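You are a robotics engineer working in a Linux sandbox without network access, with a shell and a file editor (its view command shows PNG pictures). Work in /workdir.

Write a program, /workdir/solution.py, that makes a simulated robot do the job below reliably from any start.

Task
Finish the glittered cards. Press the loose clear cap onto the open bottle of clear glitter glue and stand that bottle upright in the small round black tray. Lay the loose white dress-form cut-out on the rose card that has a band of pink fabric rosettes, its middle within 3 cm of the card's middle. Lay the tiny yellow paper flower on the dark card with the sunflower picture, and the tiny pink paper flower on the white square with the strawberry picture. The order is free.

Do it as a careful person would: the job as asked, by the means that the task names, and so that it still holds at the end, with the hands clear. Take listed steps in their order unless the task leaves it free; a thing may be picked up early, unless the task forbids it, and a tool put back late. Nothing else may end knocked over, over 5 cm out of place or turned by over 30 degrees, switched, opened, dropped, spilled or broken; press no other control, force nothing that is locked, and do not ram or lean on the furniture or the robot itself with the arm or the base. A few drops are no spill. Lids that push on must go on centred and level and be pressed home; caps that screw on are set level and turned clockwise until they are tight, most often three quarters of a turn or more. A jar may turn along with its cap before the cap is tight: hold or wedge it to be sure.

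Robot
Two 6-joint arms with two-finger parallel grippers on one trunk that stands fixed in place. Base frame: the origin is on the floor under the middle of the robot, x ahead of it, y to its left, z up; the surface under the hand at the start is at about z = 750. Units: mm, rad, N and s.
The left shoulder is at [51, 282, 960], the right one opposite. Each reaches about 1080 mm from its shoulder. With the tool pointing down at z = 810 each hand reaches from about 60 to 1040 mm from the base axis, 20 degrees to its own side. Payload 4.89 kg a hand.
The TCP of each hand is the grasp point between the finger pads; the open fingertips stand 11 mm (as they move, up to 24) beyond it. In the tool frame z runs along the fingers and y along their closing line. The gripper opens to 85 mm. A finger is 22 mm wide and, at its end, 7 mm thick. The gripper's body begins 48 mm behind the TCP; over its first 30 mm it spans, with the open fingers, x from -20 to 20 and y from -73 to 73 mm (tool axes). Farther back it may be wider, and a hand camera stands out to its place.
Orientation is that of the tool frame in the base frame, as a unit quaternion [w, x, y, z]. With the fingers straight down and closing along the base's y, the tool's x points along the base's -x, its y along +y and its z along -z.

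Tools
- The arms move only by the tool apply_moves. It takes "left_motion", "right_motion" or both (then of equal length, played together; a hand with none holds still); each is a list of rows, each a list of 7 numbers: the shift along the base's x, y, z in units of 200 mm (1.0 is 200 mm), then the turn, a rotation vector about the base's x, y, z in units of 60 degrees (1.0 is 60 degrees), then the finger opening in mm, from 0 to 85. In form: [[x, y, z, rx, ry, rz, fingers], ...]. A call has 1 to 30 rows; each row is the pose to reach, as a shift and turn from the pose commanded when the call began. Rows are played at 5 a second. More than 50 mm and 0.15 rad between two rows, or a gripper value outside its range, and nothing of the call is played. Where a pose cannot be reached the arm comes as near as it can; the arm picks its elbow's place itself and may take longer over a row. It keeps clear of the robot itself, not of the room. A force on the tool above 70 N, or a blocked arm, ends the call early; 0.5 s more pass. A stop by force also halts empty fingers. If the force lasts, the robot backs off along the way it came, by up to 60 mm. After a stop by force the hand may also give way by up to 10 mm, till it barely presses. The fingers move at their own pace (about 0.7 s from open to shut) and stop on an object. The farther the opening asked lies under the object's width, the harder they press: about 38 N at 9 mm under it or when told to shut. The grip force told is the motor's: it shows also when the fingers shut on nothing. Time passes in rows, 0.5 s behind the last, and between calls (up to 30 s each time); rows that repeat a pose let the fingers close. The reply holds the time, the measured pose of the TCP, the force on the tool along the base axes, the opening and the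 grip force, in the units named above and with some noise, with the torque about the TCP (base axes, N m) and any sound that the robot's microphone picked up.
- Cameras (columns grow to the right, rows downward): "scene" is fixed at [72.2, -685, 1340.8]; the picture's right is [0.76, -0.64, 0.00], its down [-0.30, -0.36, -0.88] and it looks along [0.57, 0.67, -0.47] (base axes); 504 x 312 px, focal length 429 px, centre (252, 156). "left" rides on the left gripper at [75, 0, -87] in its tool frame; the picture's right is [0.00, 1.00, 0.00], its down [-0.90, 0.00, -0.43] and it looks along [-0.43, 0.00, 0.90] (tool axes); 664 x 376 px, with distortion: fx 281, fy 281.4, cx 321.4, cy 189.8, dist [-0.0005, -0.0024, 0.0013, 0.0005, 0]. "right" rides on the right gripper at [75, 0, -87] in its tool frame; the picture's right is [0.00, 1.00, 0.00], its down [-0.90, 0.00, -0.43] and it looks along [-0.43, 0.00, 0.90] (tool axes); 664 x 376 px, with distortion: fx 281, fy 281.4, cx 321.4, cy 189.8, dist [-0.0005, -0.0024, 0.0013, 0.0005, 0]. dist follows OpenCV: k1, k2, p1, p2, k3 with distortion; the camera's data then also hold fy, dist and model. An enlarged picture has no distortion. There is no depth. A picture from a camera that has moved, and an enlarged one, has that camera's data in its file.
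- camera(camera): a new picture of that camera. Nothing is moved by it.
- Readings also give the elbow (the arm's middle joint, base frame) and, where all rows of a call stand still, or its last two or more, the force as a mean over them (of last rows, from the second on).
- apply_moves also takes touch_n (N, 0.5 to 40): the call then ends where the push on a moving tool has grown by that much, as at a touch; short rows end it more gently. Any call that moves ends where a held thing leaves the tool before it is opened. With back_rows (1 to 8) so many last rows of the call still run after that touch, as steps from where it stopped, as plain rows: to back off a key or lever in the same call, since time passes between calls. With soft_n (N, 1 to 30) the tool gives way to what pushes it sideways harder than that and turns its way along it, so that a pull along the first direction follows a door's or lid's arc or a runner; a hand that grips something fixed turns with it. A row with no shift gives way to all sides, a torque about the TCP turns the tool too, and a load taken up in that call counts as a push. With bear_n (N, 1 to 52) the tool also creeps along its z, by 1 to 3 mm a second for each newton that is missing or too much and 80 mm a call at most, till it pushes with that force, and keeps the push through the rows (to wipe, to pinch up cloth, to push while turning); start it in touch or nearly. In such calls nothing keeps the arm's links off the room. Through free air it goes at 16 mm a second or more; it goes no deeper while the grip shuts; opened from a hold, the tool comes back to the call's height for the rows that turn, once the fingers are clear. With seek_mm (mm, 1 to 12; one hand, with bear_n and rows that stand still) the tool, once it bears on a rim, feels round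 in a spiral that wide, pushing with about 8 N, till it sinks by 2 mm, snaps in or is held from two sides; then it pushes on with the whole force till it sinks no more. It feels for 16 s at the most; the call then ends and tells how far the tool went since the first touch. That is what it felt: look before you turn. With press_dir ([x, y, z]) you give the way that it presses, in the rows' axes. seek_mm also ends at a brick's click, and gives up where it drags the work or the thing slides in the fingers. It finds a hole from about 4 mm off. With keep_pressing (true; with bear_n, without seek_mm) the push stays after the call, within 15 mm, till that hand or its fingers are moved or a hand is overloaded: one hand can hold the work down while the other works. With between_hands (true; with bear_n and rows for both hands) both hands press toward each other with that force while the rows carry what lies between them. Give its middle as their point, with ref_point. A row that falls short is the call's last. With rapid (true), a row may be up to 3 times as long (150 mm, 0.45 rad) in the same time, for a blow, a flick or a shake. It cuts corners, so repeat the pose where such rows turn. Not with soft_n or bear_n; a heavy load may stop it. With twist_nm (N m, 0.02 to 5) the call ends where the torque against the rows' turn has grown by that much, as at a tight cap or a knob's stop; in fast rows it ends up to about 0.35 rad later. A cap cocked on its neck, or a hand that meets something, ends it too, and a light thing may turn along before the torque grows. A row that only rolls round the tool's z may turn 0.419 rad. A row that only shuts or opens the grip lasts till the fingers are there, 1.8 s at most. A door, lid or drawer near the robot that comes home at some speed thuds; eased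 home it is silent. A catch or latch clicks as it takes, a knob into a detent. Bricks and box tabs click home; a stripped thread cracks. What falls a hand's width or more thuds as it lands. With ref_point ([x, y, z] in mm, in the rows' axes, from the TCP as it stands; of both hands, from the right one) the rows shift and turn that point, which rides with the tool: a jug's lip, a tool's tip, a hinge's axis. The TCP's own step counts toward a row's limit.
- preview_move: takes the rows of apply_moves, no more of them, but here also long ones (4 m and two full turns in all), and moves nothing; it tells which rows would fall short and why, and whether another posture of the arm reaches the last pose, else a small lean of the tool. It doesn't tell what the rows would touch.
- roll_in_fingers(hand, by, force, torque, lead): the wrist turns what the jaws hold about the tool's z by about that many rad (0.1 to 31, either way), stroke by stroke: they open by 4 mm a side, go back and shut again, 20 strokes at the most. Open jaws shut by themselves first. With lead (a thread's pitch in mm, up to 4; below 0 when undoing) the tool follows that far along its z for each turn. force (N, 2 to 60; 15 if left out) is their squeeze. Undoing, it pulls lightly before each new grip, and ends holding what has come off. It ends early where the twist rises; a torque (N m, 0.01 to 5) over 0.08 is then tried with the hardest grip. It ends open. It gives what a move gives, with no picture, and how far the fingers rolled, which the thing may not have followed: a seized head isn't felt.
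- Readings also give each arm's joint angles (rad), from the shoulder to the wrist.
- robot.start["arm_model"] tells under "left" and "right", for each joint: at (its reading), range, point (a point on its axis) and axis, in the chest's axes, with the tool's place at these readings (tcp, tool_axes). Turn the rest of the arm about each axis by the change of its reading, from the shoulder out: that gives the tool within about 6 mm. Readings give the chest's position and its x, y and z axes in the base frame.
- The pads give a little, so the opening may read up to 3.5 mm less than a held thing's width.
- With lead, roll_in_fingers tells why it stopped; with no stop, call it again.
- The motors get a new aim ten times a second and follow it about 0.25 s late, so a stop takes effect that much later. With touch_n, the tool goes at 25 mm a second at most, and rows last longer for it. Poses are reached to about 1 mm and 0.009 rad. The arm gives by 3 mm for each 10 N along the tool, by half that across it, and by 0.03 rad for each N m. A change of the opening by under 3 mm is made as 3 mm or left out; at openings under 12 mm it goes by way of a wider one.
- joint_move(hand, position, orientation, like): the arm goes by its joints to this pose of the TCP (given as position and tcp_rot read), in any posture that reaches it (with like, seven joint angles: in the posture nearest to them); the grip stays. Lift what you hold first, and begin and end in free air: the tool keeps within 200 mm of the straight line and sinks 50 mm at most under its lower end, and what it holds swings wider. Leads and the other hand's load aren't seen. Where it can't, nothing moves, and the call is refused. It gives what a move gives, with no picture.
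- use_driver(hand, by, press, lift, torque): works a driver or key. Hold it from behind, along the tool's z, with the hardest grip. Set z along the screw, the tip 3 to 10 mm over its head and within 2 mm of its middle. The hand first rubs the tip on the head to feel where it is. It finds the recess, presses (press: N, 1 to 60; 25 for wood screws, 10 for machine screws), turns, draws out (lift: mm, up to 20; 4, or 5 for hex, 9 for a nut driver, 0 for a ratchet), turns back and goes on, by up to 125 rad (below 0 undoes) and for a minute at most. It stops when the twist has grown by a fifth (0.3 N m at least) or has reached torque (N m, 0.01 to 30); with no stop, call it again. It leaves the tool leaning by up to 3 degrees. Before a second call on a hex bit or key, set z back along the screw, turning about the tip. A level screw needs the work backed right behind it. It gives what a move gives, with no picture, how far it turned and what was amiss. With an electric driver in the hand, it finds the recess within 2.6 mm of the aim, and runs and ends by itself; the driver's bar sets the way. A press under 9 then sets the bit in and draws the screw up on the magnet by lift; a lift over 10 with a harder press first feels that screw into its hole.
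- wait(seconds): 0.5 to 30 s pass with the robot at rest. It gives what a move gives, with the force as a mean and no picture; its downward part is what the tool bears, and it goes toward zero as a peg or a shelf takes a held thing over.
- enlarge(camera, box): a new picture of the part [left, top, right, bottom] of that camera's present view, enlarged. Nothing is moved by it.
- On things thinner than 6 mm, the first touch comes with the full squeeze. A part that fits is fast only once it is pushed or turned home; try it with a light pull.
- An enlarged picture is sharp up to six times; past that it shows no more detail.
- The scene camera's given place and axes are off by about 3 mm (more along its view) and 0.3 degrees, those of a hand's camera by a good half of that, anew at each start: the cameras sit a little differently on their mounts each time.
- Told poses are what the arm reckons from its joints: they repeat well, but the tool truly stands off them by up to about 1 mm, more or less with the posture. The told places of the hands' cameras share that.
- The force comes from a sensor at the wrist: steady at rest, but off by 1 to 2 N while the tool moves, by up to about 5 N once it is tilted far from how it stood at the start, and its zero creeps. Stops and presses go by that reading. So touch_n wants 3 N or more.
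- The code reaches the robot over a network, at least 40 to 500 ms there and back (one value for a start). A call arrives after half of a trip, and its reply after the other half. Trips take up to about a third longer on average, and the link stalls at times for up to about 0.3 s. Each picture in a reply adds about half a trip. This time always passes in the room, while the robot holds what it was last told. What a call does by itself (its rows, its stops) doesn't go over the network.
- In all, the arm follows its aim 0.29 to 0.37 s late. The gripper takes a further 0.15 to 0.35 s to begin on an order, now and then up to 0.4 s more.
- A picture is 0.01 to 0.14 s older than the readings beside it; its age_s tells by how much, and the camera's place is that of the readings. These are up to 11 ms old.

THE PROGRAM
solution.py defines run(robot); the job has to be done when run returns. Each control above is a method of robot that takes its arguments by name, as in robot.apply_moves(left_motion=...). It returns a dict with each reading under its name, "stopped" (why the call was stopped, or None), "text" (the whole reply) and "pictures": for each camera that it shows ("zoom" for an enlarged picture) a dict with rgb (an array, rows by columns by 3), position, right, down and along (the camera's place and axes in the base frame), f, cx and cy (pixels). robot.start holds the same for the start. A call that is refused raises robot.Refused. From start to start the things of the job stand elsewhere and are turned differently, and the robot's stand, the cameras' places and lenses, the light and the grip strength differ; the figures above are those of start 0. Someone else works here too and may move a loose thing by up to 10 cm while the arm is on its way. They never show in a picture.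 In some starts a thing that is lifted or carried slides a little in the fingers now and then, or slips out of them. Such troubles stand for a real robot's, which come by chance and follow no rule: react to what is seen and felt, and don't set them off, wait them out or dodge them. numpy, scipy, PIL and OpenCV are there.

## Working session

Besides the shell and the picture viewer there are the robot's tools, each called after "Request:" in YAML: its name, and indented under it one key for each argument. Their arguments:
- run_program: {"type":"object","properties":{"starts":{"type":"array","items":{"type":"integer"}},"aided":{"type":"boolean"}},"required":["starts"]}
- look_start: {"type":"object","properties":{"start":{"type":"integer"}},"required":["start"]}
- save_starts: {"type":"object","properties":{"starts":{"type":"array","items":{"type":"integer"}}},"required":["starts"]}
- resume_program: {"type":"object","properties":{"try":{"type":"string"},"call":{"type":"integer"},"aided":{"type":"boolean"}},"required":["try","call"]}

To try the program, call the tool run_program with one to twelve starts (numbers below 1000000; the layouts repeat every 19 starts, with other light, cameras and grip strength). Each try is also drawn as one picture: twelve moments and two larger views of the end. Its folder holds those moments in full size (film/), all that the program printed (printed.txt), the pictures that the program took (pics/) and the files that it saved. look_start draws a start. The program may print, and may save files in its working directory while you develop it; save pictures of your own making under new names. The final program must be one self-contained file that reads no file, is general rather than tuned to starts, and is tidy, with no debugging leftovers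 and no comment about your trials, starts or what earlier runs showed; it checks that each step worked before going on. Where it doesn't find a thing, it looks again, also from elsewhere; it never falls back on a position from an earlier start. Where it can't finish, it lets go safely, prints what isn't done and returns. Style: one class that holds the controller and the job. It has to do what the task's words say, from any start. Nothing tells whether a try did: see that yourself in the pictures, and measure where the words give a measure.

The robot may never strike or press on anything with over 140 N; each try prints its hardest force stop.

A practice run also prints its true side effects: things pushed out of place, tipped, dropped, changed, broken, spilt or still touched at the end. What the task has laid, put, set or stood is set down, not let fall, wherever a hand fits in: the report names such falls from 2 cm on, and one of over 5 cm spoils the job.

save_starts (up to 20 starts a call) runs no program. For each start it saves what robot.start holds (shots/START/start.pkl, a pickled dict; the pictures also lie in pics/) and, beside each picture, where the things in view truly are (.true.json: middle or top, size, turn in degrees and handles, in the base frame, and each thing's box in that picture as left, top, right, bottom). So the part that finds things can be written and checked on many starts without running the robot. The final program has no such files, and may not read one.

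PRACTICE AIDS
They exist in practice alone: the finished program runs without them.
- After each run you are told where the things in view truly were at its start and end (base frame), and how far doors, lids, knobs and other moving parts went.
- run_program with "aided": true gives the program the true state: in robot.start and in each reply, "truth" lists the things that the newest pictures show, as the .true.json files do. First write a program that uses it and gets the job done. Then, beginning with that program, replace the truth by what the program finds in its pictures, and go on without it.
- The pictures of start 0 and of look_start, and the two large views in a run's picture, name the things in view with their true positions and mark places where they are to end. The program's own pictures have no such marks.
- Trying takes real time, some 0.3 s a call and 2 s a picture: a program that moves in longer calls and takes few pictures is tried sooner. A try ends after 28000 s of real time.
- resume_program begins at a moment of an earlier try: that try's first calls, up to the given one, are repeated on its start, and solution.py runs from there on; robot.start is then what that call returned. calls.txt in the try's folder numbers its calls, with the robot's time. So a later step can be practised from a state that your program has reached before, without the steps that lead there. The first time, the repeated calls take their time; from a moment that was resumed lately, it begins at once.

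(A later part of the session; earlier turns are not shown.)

Request:
run_program:
  starts: [42,44,24,31,40,46]
  aided: true

```text
start 42: the program ran to its end; ended at 97 s after 55 calls; force stops 0; side effects: none; picture: runs/031_start42/film.png
truly, at the start (base frame, mm): glitter glue bottle middle [322.0, -160.0, 791.0], turned 71.0 degrees; paint tray top [784.0, 167.0, 757.0], turned -90.0 degrees; chipboard dress form middle [438.0, 80.0, 752.0], turned -90.0 degrees; rose card middle [725.0, 28.0, 758.0], turned -74.0 degrees; paper flower middle [480.0, -20.0, 753.0], turned -90.0 degrees; sunflower card middle [658.0, -99.0, 751.0], turned -92.0 degrees; paper flower middle [380.0, -20.0, 753.0], turned -90.0 degrees; strawberry card topper middle [776.0, -184.0, 750.0], turned -100.0 degrees; chiffon rosette middle [516.0, -270.0, 755.0]; chiffon rosette middle [508.0, -331.0, 755.0]; glitter glue cap middle [788.0, -325.0, 826.0], turned -102.0 degrees; coloured pencil middle [678.0, -321.0, 753.0], turned -168.0 degrees; old card front middle [605.0, -415.0, 750.0], turned -94.0 degrees; glitter glue cap middle [800.0, -385.0, 826.0], turned -102.0 degrees; blush rosette middle [722.0, 240.0, 786.0]; glitter glue bottle middle [788.0, -325.0, 791.0], turned -102.0 degrees
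truly, at the end (base frame, mm): glitter glue bottle middle [322.0, -160.0, 791.0], turned 71.0 degrees; paint tray top [784.0, 167.0, 757.0], turned -90.0 degrees; chipboard dress form middle [753.0, -9.0, 764.0], turned -86.0 degrees; rose card middle [747.0, 6.0, 760.0], turned -85.0 degrees; paper flower middle [480.0, -20.0, 753.0], turned -90.0 degrees; sunflower card middle [658.0, -99.0, 751.0], turned -91.0 degrees; paper flower middle [380.0, -20.0, 753.0], turned -90.0 degrees; strawberry card topper middle [776.0, -184.0, 750.0], turned -100.0 degrees; front flap middle [744.0, 12.0, 761.0], turned to -0.0 degrees (shut 0.0, open 175.0); letter scale middle [788.0, 38.0, 755.0], turned -90.0 degrees; space key middle [844.0, 2.0, 770.0], slid to -0.0 (shut 0.0, open 3.0); middle trim rosette middle [690.0, 1.0, 761.0]; scale tare key middle [817.0, 65.0, 760.0], slid to -0.0 (shut 0.0, open 1.0); right trim rosette middle [695.0, -38.0, 762.0]; b key middle [864.0, 8.0, 770.0], slid to -0.0 (shut 0.0, open 3.0); left trim rosette middle [687.0, 38.0, 761.0]
truly, parts that move: punch lever turns from 0 (shut) to 20 (open) degrees: -0 at the start, -0 to -0 on the way, -0 at the end; punch ram slides from 0 (shut) to 16 (open) mm: -0 at the start, -0 to -0 on the way, -0 at the end; front flap turns from 0 (shut) to 175 (open) degrees: -0 at the start, -0 to -0 on the way, -0 at the end; scale tare key slides from 0 (shut) to 1 (open) mm: -0 at the start, -0 to -0 on the way, -0 at the end; space key slides from 0 (shut) to 3 (open) mm: -0 at the start, -0 to -0 on the way, -0 at the end; scale on key slides from 0 (shut) to 1 (open) mm: -0 at the start, -0 to -0 on the way, -0 at the end; b key slides from 0 (shut) to 3 (open) mm: -0 at the start, -0 to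 -0 on the way, -0 at the end; altgr key slides from 0 (shut) to 3 (open) mm: -0 at the start, -0 to -0 on the way, -0 at the end
Setback: the dress form slipped out of the fingers.

start 44: the program ran to its end; ended at 133 s after 71 calls; force stops 0; side effects: none; picture: runs/031_start44/film.png
truly, at the start (base frame, mm): glitter glue bottle middle [464.0, -351.0, 791.0], turned 151.0 degrees; paint tray top [784.0, 117.0, 757.0], turned -90.0 degrees; chipboard dress form middle [438.0, 30.0, 752.0], turned -90.0 degrees; rose card middle [725.0, -22.0, 758.0], turned -74.0 degrees; paper flower middle [480.0, -70.0, 753.0], turned -90.0 degrees; sunflower card middle [658.0, -149.0, 751.0], turned -92.0 degrees; paper flower middle [380.0, -70.0, 753.0], turned -90.0 degrees; strawberry card topper middle [776.0, -234.0, 750.0], turned -100.0 degrees; paper pad middle [564.0, 196.0, 752.0], turned -110.0 degrees; blush rosette middle [722.0, 190.0, 786.0]; card kit pack middle [612.0, 221.0, 756.0], turned -110.0 degrees; powder jar lid middle [728.0, 180.0, 776.0], turned -90.0 degrees; left trim rosette middle [661.0, -1.0, 760.0]; chipboard tag middle [710.0, 126.0, 756.0], turned -90.0 degrees; cream rosette middle [686.0, 223.0, 767.0]; chipboard ring middle [725.0, 113.0, 756.0], turned -90.0 degrees
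truly, at the end (base frame, mm): glitter glue bottle middle [464.0, -351.0, 791.0], turned 151.0 degrees; paint tray top [784.0, 117.0, 757.0], turned -90.0 degrees; chipboard dress form middle [740.0, -40.0, 763.0], turned -74.0 degrees; rose card middle [730.0, -25.0, 759.0], turned -72.0 degrees; sunflower card middle [658.0, -150.0, 751.0], turned -92.0 degrees; strawberry card topper middle [776.0, -234.0, 750.0], turned -100.0 degrees; front flap middle [727.0, -19.0, 760.0], turned to -0.0 degrees (shut 0.0, open 175.0); letter scale middle [785.0, -11.0, 755.0], turned -90.0 degrees; middle trim rosette middle [676.0, -42.0, 761.0]; right trim rosette middle [689.0, -79.0, 762.0]; scale tare key middle [814.0, 16.0, 760.0], slid to -0.0 (shut 0.0, open 1.0); left trim rosette middle [665.0, -7.0, 760.0]; space key middle [843.0, -48.0, 770.0], slid to -0.0 (shut 0.0, open 3.0); scale on key middle [814.0, 40.0, 760.0], slid to -0.0 (shut 0.0, open 1.0); alt key middle [843.0, 25.0, 770.0], slid to -0.0 (shut 0.0, open 3.0); v key middle [863.0, -23.0, 770.0], slid to -0.0 (shut 0.0, open 3.0)
truly, parts that move: punch lever turns from 0 (shut) to 20 (open) degrees: -0 at the start, -0 to -0 on the way, -0 at the end; punch ram slides from 0 (shut) to 16 (open) mm: -0 at the start, -0 to -0 on the way, -0 at the end; front flap turns from 0 (shut) to 175 (open) degrees: -0 at the start, -0 to -0 on the way, -0 at the end; scale tare key slides from 0 (shut) to 1 (open) mm: -0 at the start, -0 to -0 on the way, -0 at the end; space key slides from 0 (shut) to 3 (open) mm: -0 at the start, -0 to -0 on the way, -0 at the end; scale on key slides from 0 (shut) to 1 (open) mm: -0 at the start, -0 to -0 on the way, -0 at the end; alt key slides from 0 (shut) to 3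 (open) mm: -0 at the start, -0 to -0 on the way, -0 at the end; v key slides from 0 (shut) to 3 (open) mm: -0 at the start, -0 to -0 on the way, -0 at the end
Setback: the dress form slipped out of the fingers.

start 24: the program ran to its end; ended at 92 s after 49 calls; force stops 0; side effects: none; picture: runs/031_start24/film.png
truly, at the start (base frame, mm): glitter glue bottle middle [414.0, -372.0, 791.0], turned 169.0 degrees; paint tray top [834.0, 67.0, 757.0], turned -90.0 degrees; chipboard dress form middle [488.0, -20.0, 752.0], turned -90.0 degrees; rose card middle [775.0, -72.0, 758.0], turned -74.0 degrees; paper flower middle [530.0, -120.0, 753.0], turned -90.0 degrees; sunflower card middle [708.0, -199.0, 751.0], turned -92.0 degrees; paper flower middle [430.0, -120.0, 753.0], turned -90.0 degrees; strawberry card topper middle [826.0, -284.0, 750.0], turned -100.0 degrees; chiffon rosette middle [558.0, -431.0, 755.0]; old card front middle [655.0, -515.0, 750.0], turned -94.0 degrees; chiffon rosette middle [566.0, -370.0, 755.0]; glitter glue cap middle [838.0, -425.0, 826.0], turned -102.0 degrees; glitter glue cap middle [850.0, -485.0, 826.0], turned -102.0 degrees; coloured pencil middle [728.0, -421.0, 753.0], turned -168.0 degrees; card blank middle [720.0, -635.0, 750.0], turned -87.0 degrees; chiffon ribbon middle [562.0, -698.0, 750.0], its own corners [[534.0, -586.0, 750.0], [534.0, -808.0, 751.0], [584.0, -811.0, 750.0], [584.0, -588.0, 750.0]], 100% lying open
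truly, at the end (base frame, mm): glitter glue bottle middle [414.0, -372.0, 791.0], turned 169.0 degrees; paint tray top [834.0, 67.0, 757.0], turned -90.0 degrees; chipboard dress form middle [785.0, -88.0, 762.0], turned -75.0 degrees; rose card middle [776.0, -72.0, 758.0], turned -74.0 degrees; paper flower middle [530.0, -120.0, 753.0], turned -90.0 degrees; sunflower card middle [708.0, -199.0, 751.0], turned -92.0 degrees; paper flower middle [430.0, -120.0, 753.0], turned -90.0 degrees; strawberry card topper middle [826.0, -284.0, 750.0], turned -100.0 degrees; front flap middle [772.0, -66.0, 760.0], turned to -0.0 degrees (shut 0.0, open 175.0); letter scale middle [835.0, -61.0, 755.0], turned -90.0 degrees; middle trim rosette middle [721.0, -87.0, 761.0]; right trim rosette middle [733.0, -125.0, 762.0]; scale tare key middle [864.0, -34.0, 760.0], slid to -0.0 (shut 0.0, open 1.0); left trim rosette middle [711.0, -51.0, 760.0]; space key middle [893.0, -98.0, 770.0], slid to -0.0 (shut 0.0, open 3.0); scale on key middle [864.0, -10.0, 760.0], slid to -0.0 (shut 0.0, open 1.0)
truly, parts that move: punch lever turns from 0 (shut) to 20 (open) degrees: -0 at the start, -0 to -0 on the way, -0 at the end; punch ram slides from 0 (shut) to 16 (open) mm: -0 at the start, -0 to -0 on the way, -0 at the end; front flap turns from 0 (shut) to 175 (open) degrees: -0 at the start, -0 to -0 on the way, -0 at the end; scale tare key slides from 0 (shut) to 1 (open) mm: -0 at the start, -0 to -0 on the way, -0 at the end; space key slides from 0 (shut) to 3 (open) mm: -0 at the start, -0 to -0 on the way, -0 at the end; scale on key slides from 0 (shut) to 1 (open) mm: -0 at the start, -0 to -0 on the way, -0 at the end; b key slides from 0 (shut) to 3 (open) mm: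 -0 at the start, -0 to -0 on the way, -0 at the end; alt key slides from 0 (shut) to 3 (open) mm: -0 at the start, -0 to -0 on the way, -0 at the end
Setback: the dress form slipped out of the fingers.

start 31: the program ran to its end; ended at 108 s after 53 calls; force stops 0; side effects: none; picture: runs/031_start31/film.png
truly, at the start (base frame, mm): glitter glue bottle middle [404.0, -261.0, 791.0], turned 107.0 degrees; paint tray top [784.0, 267.0, 757.0], turned -90.0 degrees; chipboard dress form middle [438.0, 180.0, 752.0], turned -90.0 degrees; rose card middle [726.0, 128.0, 758.0], turned -74.0 degrees; paper flower middle [480.0, 80.0, 753.0], turned -90.0 degrees; sunflower card middle [658.0, 1.0, 751.0], turned -92.0 degrees; paper flower middle [380.0, 80.0, 753.0], turned -90.0 degrees; strawberry card topper middle [776.0, -84.0, 750.0], turned -100.0 degrees; chiffon rosette middle [508.0, -231.0, 755.0]; chiffon rosette middle [516.0, -170.0, 755.0]; old card front middle [605.0, -315.0, 750.0], turned -94.0 degrees; glitter glue cap middle [400.0, -100.0, 760.0], turned -90.0 degrees; paper pad middle [564.0, 346.0, 752.0], turned -110.0 degrees; coloured pencil middle [678.0, -221.0, 753.0], turned -168.0 degrees; card kit pack middle [612.0, 371.0, 756.0], turned -110.0 degrees; glitter glue cap middle [788.0, -225.0, 826.0], turned -102.0 degrees
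truly, at the end (base frame, mm): glitter glue bottle middle [404.0, -261.0, 791.0], turned 107.0 degrees; paint tray top [784.0, 267.0, 757.0], turned -90.0 degrees; chipboard dress form middle [738.0, 111.0, 763.0], turned -72.0 degrees; sunflower card middle [658.0, 1.0, 751.0], turned -91.0 degrees; strawberry card topper middle [776.0, -84.0, 750.0], turned -100.0 degrees; front flap middle [723.0, 134.0, 760.0], turned to -0.0 degrees (shut 0.0, open 175.0); letter scale middle [785.0, 139.0, 755.0], turned -90.0 degrees; middle trim rosette middle [672.0, 113.0, 761.0]; right trim rosette middle [683.0, 76.0, 762.0]; scale tare key middle [814.0, 166.0, 760.0], slid to -0.0 (shut 0.0, open 1.0); left trim rosette middle [661.0, 149.0, 760.0]; space key middle [843.0, 102.0, 770.0], slid to -0.0 (shut 0.0, open 3.0); scale on key middle [814.0, 190.0, 760.0], slid to -0.0 (shut 0.0, open 1.0); alt key middle [843.0, 175.0, 770.0], slid to -0.0 (shut 0.0, open 3.0); v key middle [863.0, 127.0, 770.0], slid to -0.0 (shut 0.0, open 3.0); b key middle [863.0, 108.0, 770.0], slid to -0.0 (shut 0.0, open 3.0)
truly, parts that move: punch lever turns from 0 (shut) to 20 (open) degrees: -0 at the start, -0 to -0 on the way, -0 at the end; punch ram slides from 0 (shut) to 16 (open) mm: -0 at the start, -0 to -0 on the way, -0 at the end; front flap turns from 0 (shut) to 175 (open) degrees: -0 at the start, -0 to -0 on the way, -0 at the end; scale tare key slides from 0 (shut) to 1 (open) mm: -0 at the start, -0 to -0 on the way, -0 at the end; space key slides from 0 (shut) to 3 (open) mm: -0 at the start, -0 to -0 on the way, -0 at the end; scale on key slides from 0 (shut) to 1 (open) mm: -0 at the start, -0 to -0 on the way, -0 at the end; b key slides from 0 (shut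) to 3 (open) mm: -0 at the start, -0 to -0 on the way, -0 at the end; alt key slides from 0 (shut) to 3 (open) mm: -0 at the start, -0 to -0 on the way, -0 at the end
Setback: the dress form slipped out of the fingers.

start 40: the program ran to its end; ended at 99 s after 49 calls; force stops 0; side effects: none; picture: runs/031_start40/film.png
truly, at the start (base frame, mm): glitter glue bottle middle [372.0, -241.0, 791.0], turned -149.0 degrees; paint tray top [834.0, 167.0, 757.0], turned -90.0 degrees; chipboard dress form middle [488.0, 80.0, 752.0], turned -90.0 degrees; rose card middle [775.0, 28.0, 758.0], turned -74.0 degrees; paper flower middle [530.0, -20.0, 753.0], turned -90.0 degrees; sunflower card middle [708.0, -99.0, 751.0], turned -92.0 degrees; paper flower middle [430.0, -20.0, 753.0], turned -90.0 degrees; strawberry card topper middle [826.0, -184.0, 750.0], turned -100.0 degrees; glitter glue cap middle [838.0, -325.0, 826.0], turned -102.0 degrees; coloured pencil middle [728.0, -321.0, 753.0], turned -168.0 degrees; glitter glue cap middle [850.0, -385.0, 826.0], turned -102.0 degrees; blush rosette middle [772.0, 240.0, 786.0]; paper pad middle [614.0, 246.0, 752.0], turned -110.0 degrees; card kit pack middle [662.0, 271.0, 756.0], turned -110.0 degrees; old card front middle [655.0, -415.0, 750.0], turned -94.0 degrees; powder jar lid middle [778.0, 230.0, 776.0], turned -90.0 degrees
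truly, at the end (base frame, mm): glitter glue bottle middle [372.0, -241.0, 791.0], turned -149.0 degrees; paint tray top [834.0, 167.0, 757.0], turned -90.0 degrees; chipboard dress form middle [785.0, 13.0, 762.0], turned -76.0 degrees; rose card middle [776.0, 28.0, 758.0], turned -74.0 degrees; paper flower middle [530.0, -20.0, 753.0], turned -90.0 degrees; sunflower card middle [708.0, -99.0, 751.0], turned -92.0 degrees; paper flower middle [430.0, -20.0, 753.0], turned -90.0 degrees; strawberry card topper middle [826.0, -184.0, 750.0], turned -100.0 degrees; front flap middle [772.0, 34.0, 760.0], turned to -0.0 degrees (shut 0.0, open 175.0); letter scale middle [835.0, 39.0, 755.0], turned -90.0 degrees; middle trim rosette middle [721.0, 12.0, 761.0]; right trim rosette middle [733.0, -25.0, 762.0]; scale tare key middle [864.0, 66.0, 760.0], slid to -0.0 (shut 0.0, open 1.0); left trim rosette middle [711.0, 48.0, 760.0]; space key middle [893.0, 2.0, 770.0], slid to -0.0 (shut 0.0, open 3.0); scale on key middle [864.0, 90.0, 760.0], slid to -0.0 (shut 0.0, open 1.0)
truly, parts that move: punch lever turns from 0 (shut) to 20 (open) degrees: -0 at the start, -0 to -0 on the way, -0 at the end; punch ram slides from 0 (shut) to 16 (open) mm: -0 at the start, -0 to -0 on the way, -0 at the end; front flap turns from 0 (shut) to 175 (open) degrees: -0 at the start, -0 to -0 on the way, -0 at the end; scale tare key slides from 0 (shut) to 1 (open) mm: -0 at the start, -0 to -0 on the way, -0 at the end; space key slides from 0 (shut) to 3 (open) mm: -0 at the start, -0 to -0 on the way, -0 at the end; scale on key slides from 0 (shut) to 1 (open) mm: -0 at the start, -0 to -0 on the way, -0 at the end; alt key slides from 0 (shut) to 3 (open) mm: -0 at the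 start, -0 to -0 on the way, -0 at the end; b key slides from 0 (shut) to 3 (open) mm: -0 at the start, -0 to -0 on the way, -0 at the end
Setback: the dress form slipped out of the fingers.

start 46: the program ran to its end; ended at 90 s after 49 calls; force stops 0; side effects: none; picture: runs/031_start46/film.png
truly, at the start (base frame, mm): glitter glue bottle middle [312.0, -228.0, 791.0], turned -91.0 degrees; paint tray top [834.0, 217.0, 757.0], turned -90.0 degrees; chipboard dress form middle [488.0, 130.0, 752.0], turned -90.0 degrees; paper flower middle [530.0, 30.0, 753.0], turned -90.0 degrees; sunflower card middle [708.0, -49.0, 751.0], turned -92.0 degrees; paper flower middle [430.0, 30.0, 753.0], turned -90.0 degrees; strawberry card topper middle [826.0, -134.0, 750.0], turned -100.0 degrees; chiffon rosette middle [566.0, -220.0, 755.0]; chiffon rosette middle [558.0, -281.0, 755.0]; glitter glue cap middle [450.0, -150.0, 760.0], turned -90.0 degrees; left trim rosette middle [711.0, 99.0, 760.0]; middle trim rosette middle [721.0, 63.0, 761.0]; blush rosette middle [772.0, 290.0, 786.0]; paper pad middle [614.0, 296.0, 752.0], turned -110.0 degrees; chipboard tag middle [760.0, 226.0, 756.0], turned -90.0 degrees; front flap middle [772.0, 84.0, 760.0], turned to -0.0 degrees (shut 0.0, open 175.0)
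truly, at the end (base frame, mm): glitter glue bottle middle [312.0, -228.0, 791.0], turned -91.0 degrees; paint tray top [834.0, 217.0, 757.0], turned -90.0 degrees; chipboard dress form middle [785.0, 63.0, 762.0], turned -80.0 degrees; rose card middle [776.0, 81.0, 758.0], turned -76.0 degrees; paper flower middle [530.0, 30.0, 753.0], turned -90.0 degrees; sunflower card middle [708.0, -49.0, 751.0], turned -92.0 degrees; paper flower middle [430.0, 30.0, 753.0], turned -90.0 degrees; strawberry card topper middle [826.0, -134.0, 750.0], turned -100.0 degrees; front flap middle [773.0, 87.0, 760.0], turned to -0.0 degrees (shut 0.0, open 175.0); letter scale middle [835.0, 89.0, 755.0], turned -90.0 degrees; middle trim rosette middle [721.0, 68.0, 760.0]; right trim rosette middle [731.0, 30.0, 761.0]; scale tare key middle [864.0, 116.0, 760.0], slid to -0.0 (shut 0.0, open 1.0); left trim rosette middle [712.0, 104.0, 760.0]; space key middle [893.0, 52.0, 770.0], slid to -0.0 (shut 0.0, open 3.0); scale on key middle [864.0, 140.0, 760.0], slid to -0.0 (shut 0.0, open 1.0)
truly, parts that move: front flap turns from 0 (shut) to 175 (open) degrees: -0 at the start, -0 to -0 on the way, -0 at the end; punch lever turns from 0 (shut) to 20 (open) degrees: -0 at the start, -0 to -0 on the way, -0 at the end; punch ram slides from 0 (shut) to 16 (open) mm: -0 at the start, -0 to -0 on the way, -0 at the end; scale tare key slides from 0 (shut) to 1 (open) mm: -0 at the start, -0 to -0 on the way, -0 at the end; space key slides from 0 (shut) to 3 (open) mm: -0 at the start, -0 to -0 on the way, -0 at the end; scale on key slides from 0 (shut) to 1 (open) mm: -0 at the start, -0 to -0 on the way, -0 at the end; alt key slides from 0 (shut) to 3 (open) mm: -0 at the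 start, -0 to -0 on the way, -0 at the end
Setback: the dress form slipped out of the fingers.
```

```bash
cd /workdir && wc -l main.py && awk 'length>120' main.py | wc -l && sed -n 1,330p main.py
```

```text
892 main.py
0
"""Finish the glittered cards: cap the glue, stand it in the tray, and lay three trimmings on their cards.

Lengths are in mm and places in the base frame. Angles are in degrees unless they feed a sine.
"""
import cv2
import numpy as np
from scipy.spatial.transform import Rotation


def box(u0, u1, v0, v1):
    return np.array([[u0, v0], [u1, v0], [u1, v1], [u0, v1]], float)


def oval(u, v, ru, rv=None, corners=24):
    turn = (np.arange(corners) + 0.5) * 2 * np.pi / corners
    return np.stack([u + ru * np.cos(turn), v + (rv or ru) * np.sin(turn)], 1)


def mirrored(half):
    return np.vstack([half, np.array(half)[::-1] * [1, -1]])


def turned(points, angle):
    cos, sin = np.cos(np.radians(angle)), np.sin(np.radians(angle))
    return np.asarray(points, float) @ [[cos, sin], [-sin, cos]]


def wrapped(angle, period=360):
    return (angle + period / 2) % period - period / 2


DESK_Z = 750.0
DESK_COLOUR = (70, 54, 43)

# Shapes in a thing's own frame: outlines as (along, across), round things as (height, radius).
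PETALS = oval(0, 0, 1, corners=30) * (9.2 + 1.1 * np.cos((np.arange(30) + 0.5) * np.pi / 3))[:, None]
DRESS = mirrored([(-42, 10.6), (-38, 4), (-30, 2.7), (-20, 2.7), (-18.5, 13.5), (-13, 14.7), (-4, 13.3), (4, 9.8),
                  (10, 8.2), (14, 9), (20, 12), (25, 13.3), (30, 13), (31.5, 4.2), (36, 2.4), (42, 2.4)])
BOTTLE = [(0, 11.5), (1.5, 12.6), (44, 12.6), (50, 10), (63.5, 10), (65, 9), (65, 4.5), (68, 4.4), (82, 1.2)]
CAP = [(0, 7.1), (2, 6.9), (9, 6.7), (12, 5.8), (15.5, 3), (19, 2.9), (21, 1.9)]

# How each thing looks: flat patches, or a profile with a colour for the lower and the upper half. z is the height of
# its middle over the desk, turn the angle after which it looks the same, grain and fine the cell sizes for searching
# and measuring, and size the width of a close look. far and close are the scores that count as seen, from afar and in
# a close look. hue makes its first colour stand out on any ground. limits bound its log brightness against the ground
# (contrast), the detail inside it (rough), how far its brighter parts stray from its hue (stain), and the share of
# ground that has its hue (blend).
FLOWER_LOOK = dict(patches=[PETALS], hue=1, z=3, turn=72, grain=1.2, fine=0.6, size=70, far=0.65, close=0.52,
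                   limits=dict(blend=(0, 0.3)))
BOTTLE_LOOK = dict(profile=BOTTLE, colours=[(150, 150, 142), (170, 168, 166)], size=130, far=0.6, close=0.66,
                   limits=dict(contrast=(0.6, 3), stain=(0, 0.1)))
CAP_LOOK = dict(profile=CAP, colours=[(96, 87, 81)] * 2, size=65, far=0.55,
                limits=dict(contrast=(0.3, 0.9), rough=(0, 0.12), blend=(0, 0.28)))
LOOKS = {
    'pink flower': dict(FLOWER_LOOK, colours=[(184, 140, 146)]),
    'yellow flower': dict(FLOWER_LOOK, colours=[(172, 155, 108)]),
    'dress form': dict(patches=[DRESS], colours=[(196, 187, 181)], hue=0.5, z=3, turn=360, grain=2, fine=0.8,
                       size=130, far=0.78, close=0.5, limits=dict(rough=(0, 0.04), stain=(0, 0.09))),
    'rose card': dict(patches=[box(-72, -37, -57, 57), box(-37, 70, -54, 54), oval(-7, -24, 26),
                               [(15, -54), (70, -54), (70, -2), (45, -14), (25, -30)]],
                      colours=[(223, 182, 185), (203, 193, 193), (214, 177, 173), (133, 130, 132)], hue=0.5, z=10,
                      turn=360, grain=3.5, fine=2, size=200, far=0.5, close=0.4, limits=dict(rough=(0.1, 0.5))),
    'sunflower card': dict(patches=[box(-52, 52, -56, 56), box(-30, 46, -50, 1), box(-17, 46, 4, 51)],
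                           colours=[(60, 57, 53), (173, 174, 165), (103, 105, 75)], z=2, turn=360, grain=3, fine=1.2,
                           size=170, far=0.5, close=0.45, limits=dict(contrast=(-0.3, 0.8))),
    'strawberry square': dict(patches=[box(-37.5, 37.5, -39, 39), box(-34.5, 34.5, -36, 36), box(-31, 31, -32.5, 32.5),
                                       oval(10, 6, 11, 16), oval(-8, 6, 7, 17)],
                              colours=[(195, 184, 182), (60, 59, 63), (195, 184, 180), (131, 130, 94), (150, 67, 62)],
                              z=1, turn=360, grain=2.5, fine=1, size=130, far=0.3, close=0.23, limits={}),
    'tray': dict(patches=[oval(0, 0, 47, corners=8), oval(0, 0, 41, corners=8)], colours=[(20, 19, 20), (32, 30, 31)],
                 z=12, turn=45, grain=2, fine=1.2, size=140, far=0.42, close=0.38, limits=dict(rough=(0, 0.15))),
    'bottle': dict(BOTTLE_LOOK, z=41, turn=0, grain=1.5, fine=0.3),
    'lying bottle': dict(BOTTLE_LOOK, z=12.6, turn=360, grain=2, fine=0.6),
    'cap': dict(CAP_LOOK, z=10.5, turn=0, grain=1, fine=0.25, close=0.44),
    'lying cap': dict(CAP_LOOK, z=7, turn=360, grain=1.2, fine=0.3, close=0.6),
    'held cap': dict(CAP_LOOK, colours=[(130, 128, 126)] * 2, z=10.5, turn=0, grain=1, fine=0.25, close=0.55,
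                     limits={}),
}

# How each thing is gripped: the jaws' opening and closing, the widths that count as a hold, the fingertips' height
# over the ground, and how far along the thing from its middle. Closing only a little keeps the squeeze light.
FLOWER_GRIP = dict(opening=32, closing=15, width=(16.5, 24), tips=0, along=0)
GRIPS = {
    'pink flower': FLOWER_GRIP,
    'yellow flower': FLOWER_GRIP,
    'dress form': dict(opening=45, closing=25, width=(26, 32), tips=2, along=-12),
    'bottle': dict(opening=50, closing=21, width=(23, 28), tips=22, along=0),
    'lying bottle': dict(opening=38, closing=21, width=(23, 28), tips=4, along=-12),
    'cap': dict(opening=30, closing=3, width=(10.5, 16), tips=3, along=0),
    'lying cap': dict(opening=30, closing=3, width=(10.5, 16), tips=1, along=-5),
}

# Where each thing goes: its base, the spot in the base's own frame, and how far from the base's middle it may end.
GOALS = {
    'cap': dict(base='bottle'),
    'bottle': dict(base='tray', spot=(0, 0), within=25),
    'dress form': dict(base='rose card', spot=(8, -16), within=28),
    'yellow flower': dict(base='sunflower card', spot=(0, 0), within=30),
    'pink flower': dict(base='strawberry square', spot=(0, 0), within=22),
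}
# The radius of each base and the height of its surface over the desk.
BASES = {'tray': (42, 7), 'rose card': (70, 11), 'sunflower card': (56, 2), 'strawberry square': (40, 1)}
# How high over the desk a thing is carried, and how near its way may come to a tall one before it has to go higher.
CARRY_HEIGHTS = {'pink flower': 15, 'yellow flower': 15, 'dress form': 35, 'bottle': 35, 'cap': 35}
TALL = {'bottle': dict(near=100, height=100), 'rose card': dict(near=115, height=35), 'tray': dict(near=75, height=35),
        'cap': dict(near=40, height=35)}

SIDES = {'left': 1, 'right': -1}
REACH = 905          # of a hand that points down, from its arm's first axis
CROSSING = (240, 330, 410), (195, 250, 400)  # at each x, how far past the middle a hand gets before the arms meet
CRUISE_Z = 875       # the fingertips pass over bottles, the wrist under a desk lamp
SURVEY_Z = 1020
FINGER = 24          # the fingertips beyond the TCP, with the jaws at most half open
ARM_GIVE = 0.33      # along the tool, in mm for each newton
RUN_ON = 55          # how far a carrying hand goes on after it has lost its load
NOZZLE = 82          # the open bottle's height
CAP_SEAT = 65        # the height of the seated cap's mouth over the bottle's foot
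NEAREST_X = 235      # things are sought from here on, clear of the robot's own stand
TRIES = 4            # of a look or a part of a step
STEP_TRIES = 10


class CardFinisher:
    """Finds things with the hand cameras, moves them with guarded motions, and checks each result.

    A step that goes wrong raises RuntimeError; the hands are then cleared and the step begins again with a new look.
    """

    def __init__(self, robot):
        self.robot = robot
        self.readings = robot.start
        self.aim = {hand: np.zeros(2) for hand in SIDES}
        self.opening = {hand: 85 for hand in SIDES}
        self.load = {hand: None for hand in SIDES}
        self.bias = {}
        self.mount = {}
        for hand in SIDES:
            position, rotation = self.pose(hand)
            picture = robot.start['pictures'][hand]
            axes = {key: rotation.inv().apply(picture[key]) for key in ('right', 'down', 'along')}
            self.mount[hand] = dict(picture, position=rotation.inv().apply(picture['position'] - position), **axes)
        self.places = {}
        self.doubted = []
        self.lost = set()
        self.cap_may_be_on = False
        self.snapped = False
        self.done = set()

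    # ---------------------------------------------------------------- motion

    def pose(self, hand):
        w, x, y, z = self.readings[f'{hand}_tcp_rot']
        return np.array(self.readings[f'{hand}_position']), Rotation.from_quat([x, y, z, w])

    @staticmethod
    def attitude(yaw, pitch):
        """The tool's rotation: fingers down, tilted back by pitch, then turned about the vertical by yaw."""
        return Rotation.from_euler('yz', [180 + pitch, yaw], degrees=True)

    def arm_axis(self, hand):
        return np.add(self.robot.start['arm_model'][hand]['point'][0], self.robot.start['chest position'])[:2]

    def spare_reach(self, hand, *points):
        """How far these points lie within a hand's reach."""
        return min(min(REACH - np.linalg.norm(point - self.arm_axis(hand)),
                       np.interp(point[0], *CROSSING) + SIDES[hand] * point[1]) for point in points)

    def play(self, hand, rows, **options):
        """Play rows of (shift, rotation vector). True if a touch that was asked for ended them."""
        motion = [[*map(float, shift / 200), *map(float, np.degrees(turn) / 60), self.opening[hand]]
                  for shift, turn in rows]
        start = self.pose(hand)[0][:2]
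        self.readings = self.robot.apply_moves(**{f'{hand}_motion': motion}, **options)
        self.snapped |= 'snap' in self.readings['text']
        stopped = self.readings['stopped'] or ''
        if self.load[hand] and ('left the tool' in stopped or self.readings[f'{hand}_grasp_force'] < 3):
            name, self.load[hand] = self.load[hand]['name'], None
            way = self.pose(hand)[0][:2] - start
            self.places[name] = dict(self.places[name], xy=start + way * (1 - RUN_ON / max(RUN_ON, np.hypot(*way))))
            raise RuntimeError(f'the {name} slipped out of the fingers')
        if stopped and not ('touch_n' in options and 'as was asked' in stopped):
            raise RuntimeError(f'the {hand} hand was stopped: {stopped}')
        return bool(stopped)

    def move(self, hand, position, yaw=None, pitch=0, speed=200, **options):
        """Move the TCP in a straight line. True if a touch ended the move."""
        aim = self.aim[hand] if yaw is None else np.array([yaw, pitch], float)
        while True:
            start, rotation = self.pose(hand)
            shift, swing = position - start, aim - self.aim[hand]
            count = int(max(np.linalg.norm(shift) * 5 / speed, np.linalg.norm(swing) / 5.5)) + 1
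            shares = np.arange(1, min(count, 30) + 1) / count
            aims = self.aim[hand] + np.outer(shares, swing)
            rows = [(shift * share, (self.attitude(*angles) * rotation.inv()).as_rotvec())
                    for share, angles in zip(shares, aims)]
            try:
                if self.play(hand, rows, **options):
                    return True
            finally:
                fingers, _, tool_z = self.pose(hand)[1].as_matrix().T[[1, 0, 2]]
                reached = np.degrees(np.arctan2(-fingers[0], fingers[1]))
                self.aim[hand] = np.array([reached, np.degrees(np.arcsin(-tool_z[:2] @ turned((1, 0), reached)))])
            short = np.linalg.norm(start + rows[-1][0] - self.pose(hand)[0])
            if short > 12 or abs(self.aim[hand] - aims[-1]).max() > 5:
                raise RuntimeError(f'the {hand} hand cannot reach {np.round(position)}')
            self.aim[hand] = aims[-1]
            if count <= 30:
                return False

    def move_z(self, hand, z, **options):
        return self.move(hand, np.array([*self.pose(hand)[0][:2], z]), **options)

    def stay(self, hand, rows, **options):
        self.play(hand, [(np.zeros(3), np.zeros(3))] * rows, **options)

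    def set_jaws(self, hand, opening):
        self.opening[hand] = opening
        self.stay(hand, 3)

    def feel_down(self, hand, xy, z, beyond=12):
        """Go down until something is touched, slowly from shortly over z on. The TCP's height there, or None."""
        for goal, speed in ((z + 8, 24), (z - beyond, 7)):
            if goal < self.pose(hand)[0][2] and self.move(hand, np.array([*xy, goal]), speed=speed, touch_n=3):
                return self.pose(hand)[0][2]
        return None

    def park(self, hand):
        spot = np.array([280, 620 * SIDES[hand], 980])
        position = self.pose(hand)[0]
        if np.linalg.norm(spot - position) < 20:
            return
        if position[2] < CRUISE_Z - 5:
            self.move_z(hand, CRUISE_Z)
        if position[2] < CRUISE_Z + 20:
            self.move(hand, np.array([430, position[1], CRUISE_Z]), yaw=0)
        self.move(hand, spot, yaw=0)

    def cruise(self, hand, xy, yaw):
        """Bring a hand over xy, or as near as it reaches, with the other hand out of its way."""
        self.park('left' if hand == 'right' else 'right')
        position = self.pose(hand)[0]
        if position[2] > CRUISE_Z + 20:
            self.move(hand, np.array([400, np.clip(position[1], -300, 300), CRUISE_Z]), yaw=0)
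        elif position[2] < CRUISE_Z - 5:
            self.move_z(hand, CRUISE_Z, speed=100)
        out = xy - self.arm_axis(hand)
        x, y = self.arm_axis(hand) + out * min(1, REACH / np.linalg.norm(out))
        y -= SIDES[hand] * min(0, np.interp(x, *CROSSING) + SIDES[hand] * y)
        self.move(hand, np.array([x, y, CRUISE_Z]), yaw, speed=120 if self.load[hand] else 200)

    # ---------------------------------------------------------------- pictures

    @staticmethod
    def project(picture, points):
        """Pixels of points in space. The lenses' distortion is under a pixel where things are measured."""
        rays = np.asarray(points, float) - picture['position']
        depth = np.maximum(rays @ picture['along'], 1e-3)
        return np.stack([picture['cx'] + picture['f'] * (rays @ picture['right']) / depth,
                         picture['cy'] + picture.get('fy', picture['f']) * (rays @ picture['down']) / depth], -1)

    def top_view(self, picture, corner, shape, z, step):
        """The picture mapped onto a level grid, and which cells it shows past the fingers and their load."""
        x, y = np.mgrid[:shape[0], :shape[1]] * step
        points = np.stack([x + corner[0], y + corner[1], np.full(shape, z)], -1)
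        pixels = self.project(picture, points).astype(np.float32)
        rgb = picture['rgb'].astype(np.float32)
        shrink = step * picture['f'] / np.linalg.norm(points[shape[0] // 2, shape[1] // 2] - picture['position'])
        if shrink > 1.2:
            rgb = cv2.GaussianBlur(rgb, (0, 0), 0.4 * shrink)
        view = cv2.remap(rgb, pixels, None, cv2.INTER_LINEAR, borderMode=cv2.BORDER_REPLICATE)
        side = np.abs(pixels[..., 0] - picture['cx']) / picture['f']
        down = (pixels[..., 1] - picture['cy']) / picture['f']
        gap, load = picture['gap'], picture['load']
        outer = 0.0048 * gap + np.interp(down, [0.07, 0.12, 0.28, 0.31, 0.66], [0.06, 0.12, 0.17, 0.3, 0.85])
        hidden = (down > 0.06 + 0.0006 * gap) & (side < outer) & (side > (-1 if load else 0.0039 * gap))
        if load in ('bottle', 'dress form'):
            hidden |= (side < 0.13) & (down > -0.2)
        return view, ((pixels >= 0) & (pixels < rgb.shape[1::-1])).all(-1) & ~hidden

    def behind_bottle(self, eye, points):
        """Which points on the desk the standing bottle covers, as seen from eye."""
        bottle = self.places.get('bottle')
        if not bottle or bottle['form'] != 'bottle':
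            return np.zeros(points.shape[:-1], bool)
        lean = (bottle['xy'] - eye[:2]) * NOZZLE / max(eye[2] - DESK_Z - NOZZLE, 50)
        share = np.clip((points - bottle['xy']) @ lean / (lean @ lean), 0, 1)
        return np.linalg.norm(points - bottle['xy'] - share[..., None] * lean, axis=-1) < 22

    @staticmethod
    def tint(rgb):
        """Red and blue against green, which brightness leaves alone."""
        rgb = np.log(np.asarray(rgb, np.float32) + 10)
        return rgb[..., ::2] - rgb[..., 1:2]

    def edges(self, rgb, look, blur):
        """Directions in which the picture gets brighter or nearer to the thing's hue; faint slopes count less."""
        rgb = cv2.GaussianBlur(rgb, (0, 0), blur / 2)
        light = np.log(rgb.mean(-1) + 10)
        if 'hue' in look:
            light += look['hue'] * np.exp(-((self.tint(rgb) - self.tint(look['colours'][0])) ** 2).sum(-1) / 0.02)
        light = cv2.GaussianBlur(light, (0, 0), blur)
        slope = np.stack([cv2.Sobel(light, cv2.CV_32F, 0, 1), cv2.Sobel(light, cv2.CV_32F, 1, 0)], -1) / 8
        return slope / np.sqrt((slope ** 2).sum(-1, keepdims=True) + 0.04 ** 2)

    @staticmethod
    def outline(look, angle, eye):
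        """The polygons, each with its colour's index, that a thing covers in a top view taken from eye."""
        if 'patches' in look:
            return [(turned(shape, angle), index) for index, shape in enumerate(look['patches'])]
        axes = Rotation.from_euler('yz', [90, angle], degrees=True) if look['turn'] else Rotation.identity()
        middle = look['profile'][-1][0] / 2
        rings = np.array([axes.apply(np.insert(oval(0, 0, radius), 2, height - middle, 1))
                          for height, radius in look['profile']])
        flat = eye[:2] + (rings[..., :2] - eye[:2]) * (eye[2] / (eye[2] - rings[..., 2:]))
        return [(cv2.convexHull(np.vstack(flat[index:index + 2]).astype(np.float32))[:, 0], int(height > middle))
                for index, (height, _) in enumerate(look['profile'][:-1])]

    def template(self, look, angle, eye, step):
        """The thing's expected edges, and the number of the colour that each cell has (0: the ground)."""
        shapes = self.outline(look, angle, eye)
        half = int(max(np.abs(shape).max() for shape, _ in shapes) / step) + 4
        size = 2 * half + 1
        labels = np.zeros((3 * size, 3 * size), np.uint8)
        for shape, index in shapes:
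            cv2.fillPoly(labels, [np.rint((shape[:, ::-1] / step + half) * 3 + 1).astype(np.int32)], index + 1)
        paint = np.float32([DESK_COLOUR] + look['colours'])[labels]
        edges = self.edges(cv2.resize(paint, (size, size), interpolation=cv2.INTER_AREA), look, 0.5)
        edges *= (edges ** 2).sum(-1, keepdims=True)
        return edges / np.linalg.norm(edges, axis=-1).sum(), labels[1::3, 1::3]
```

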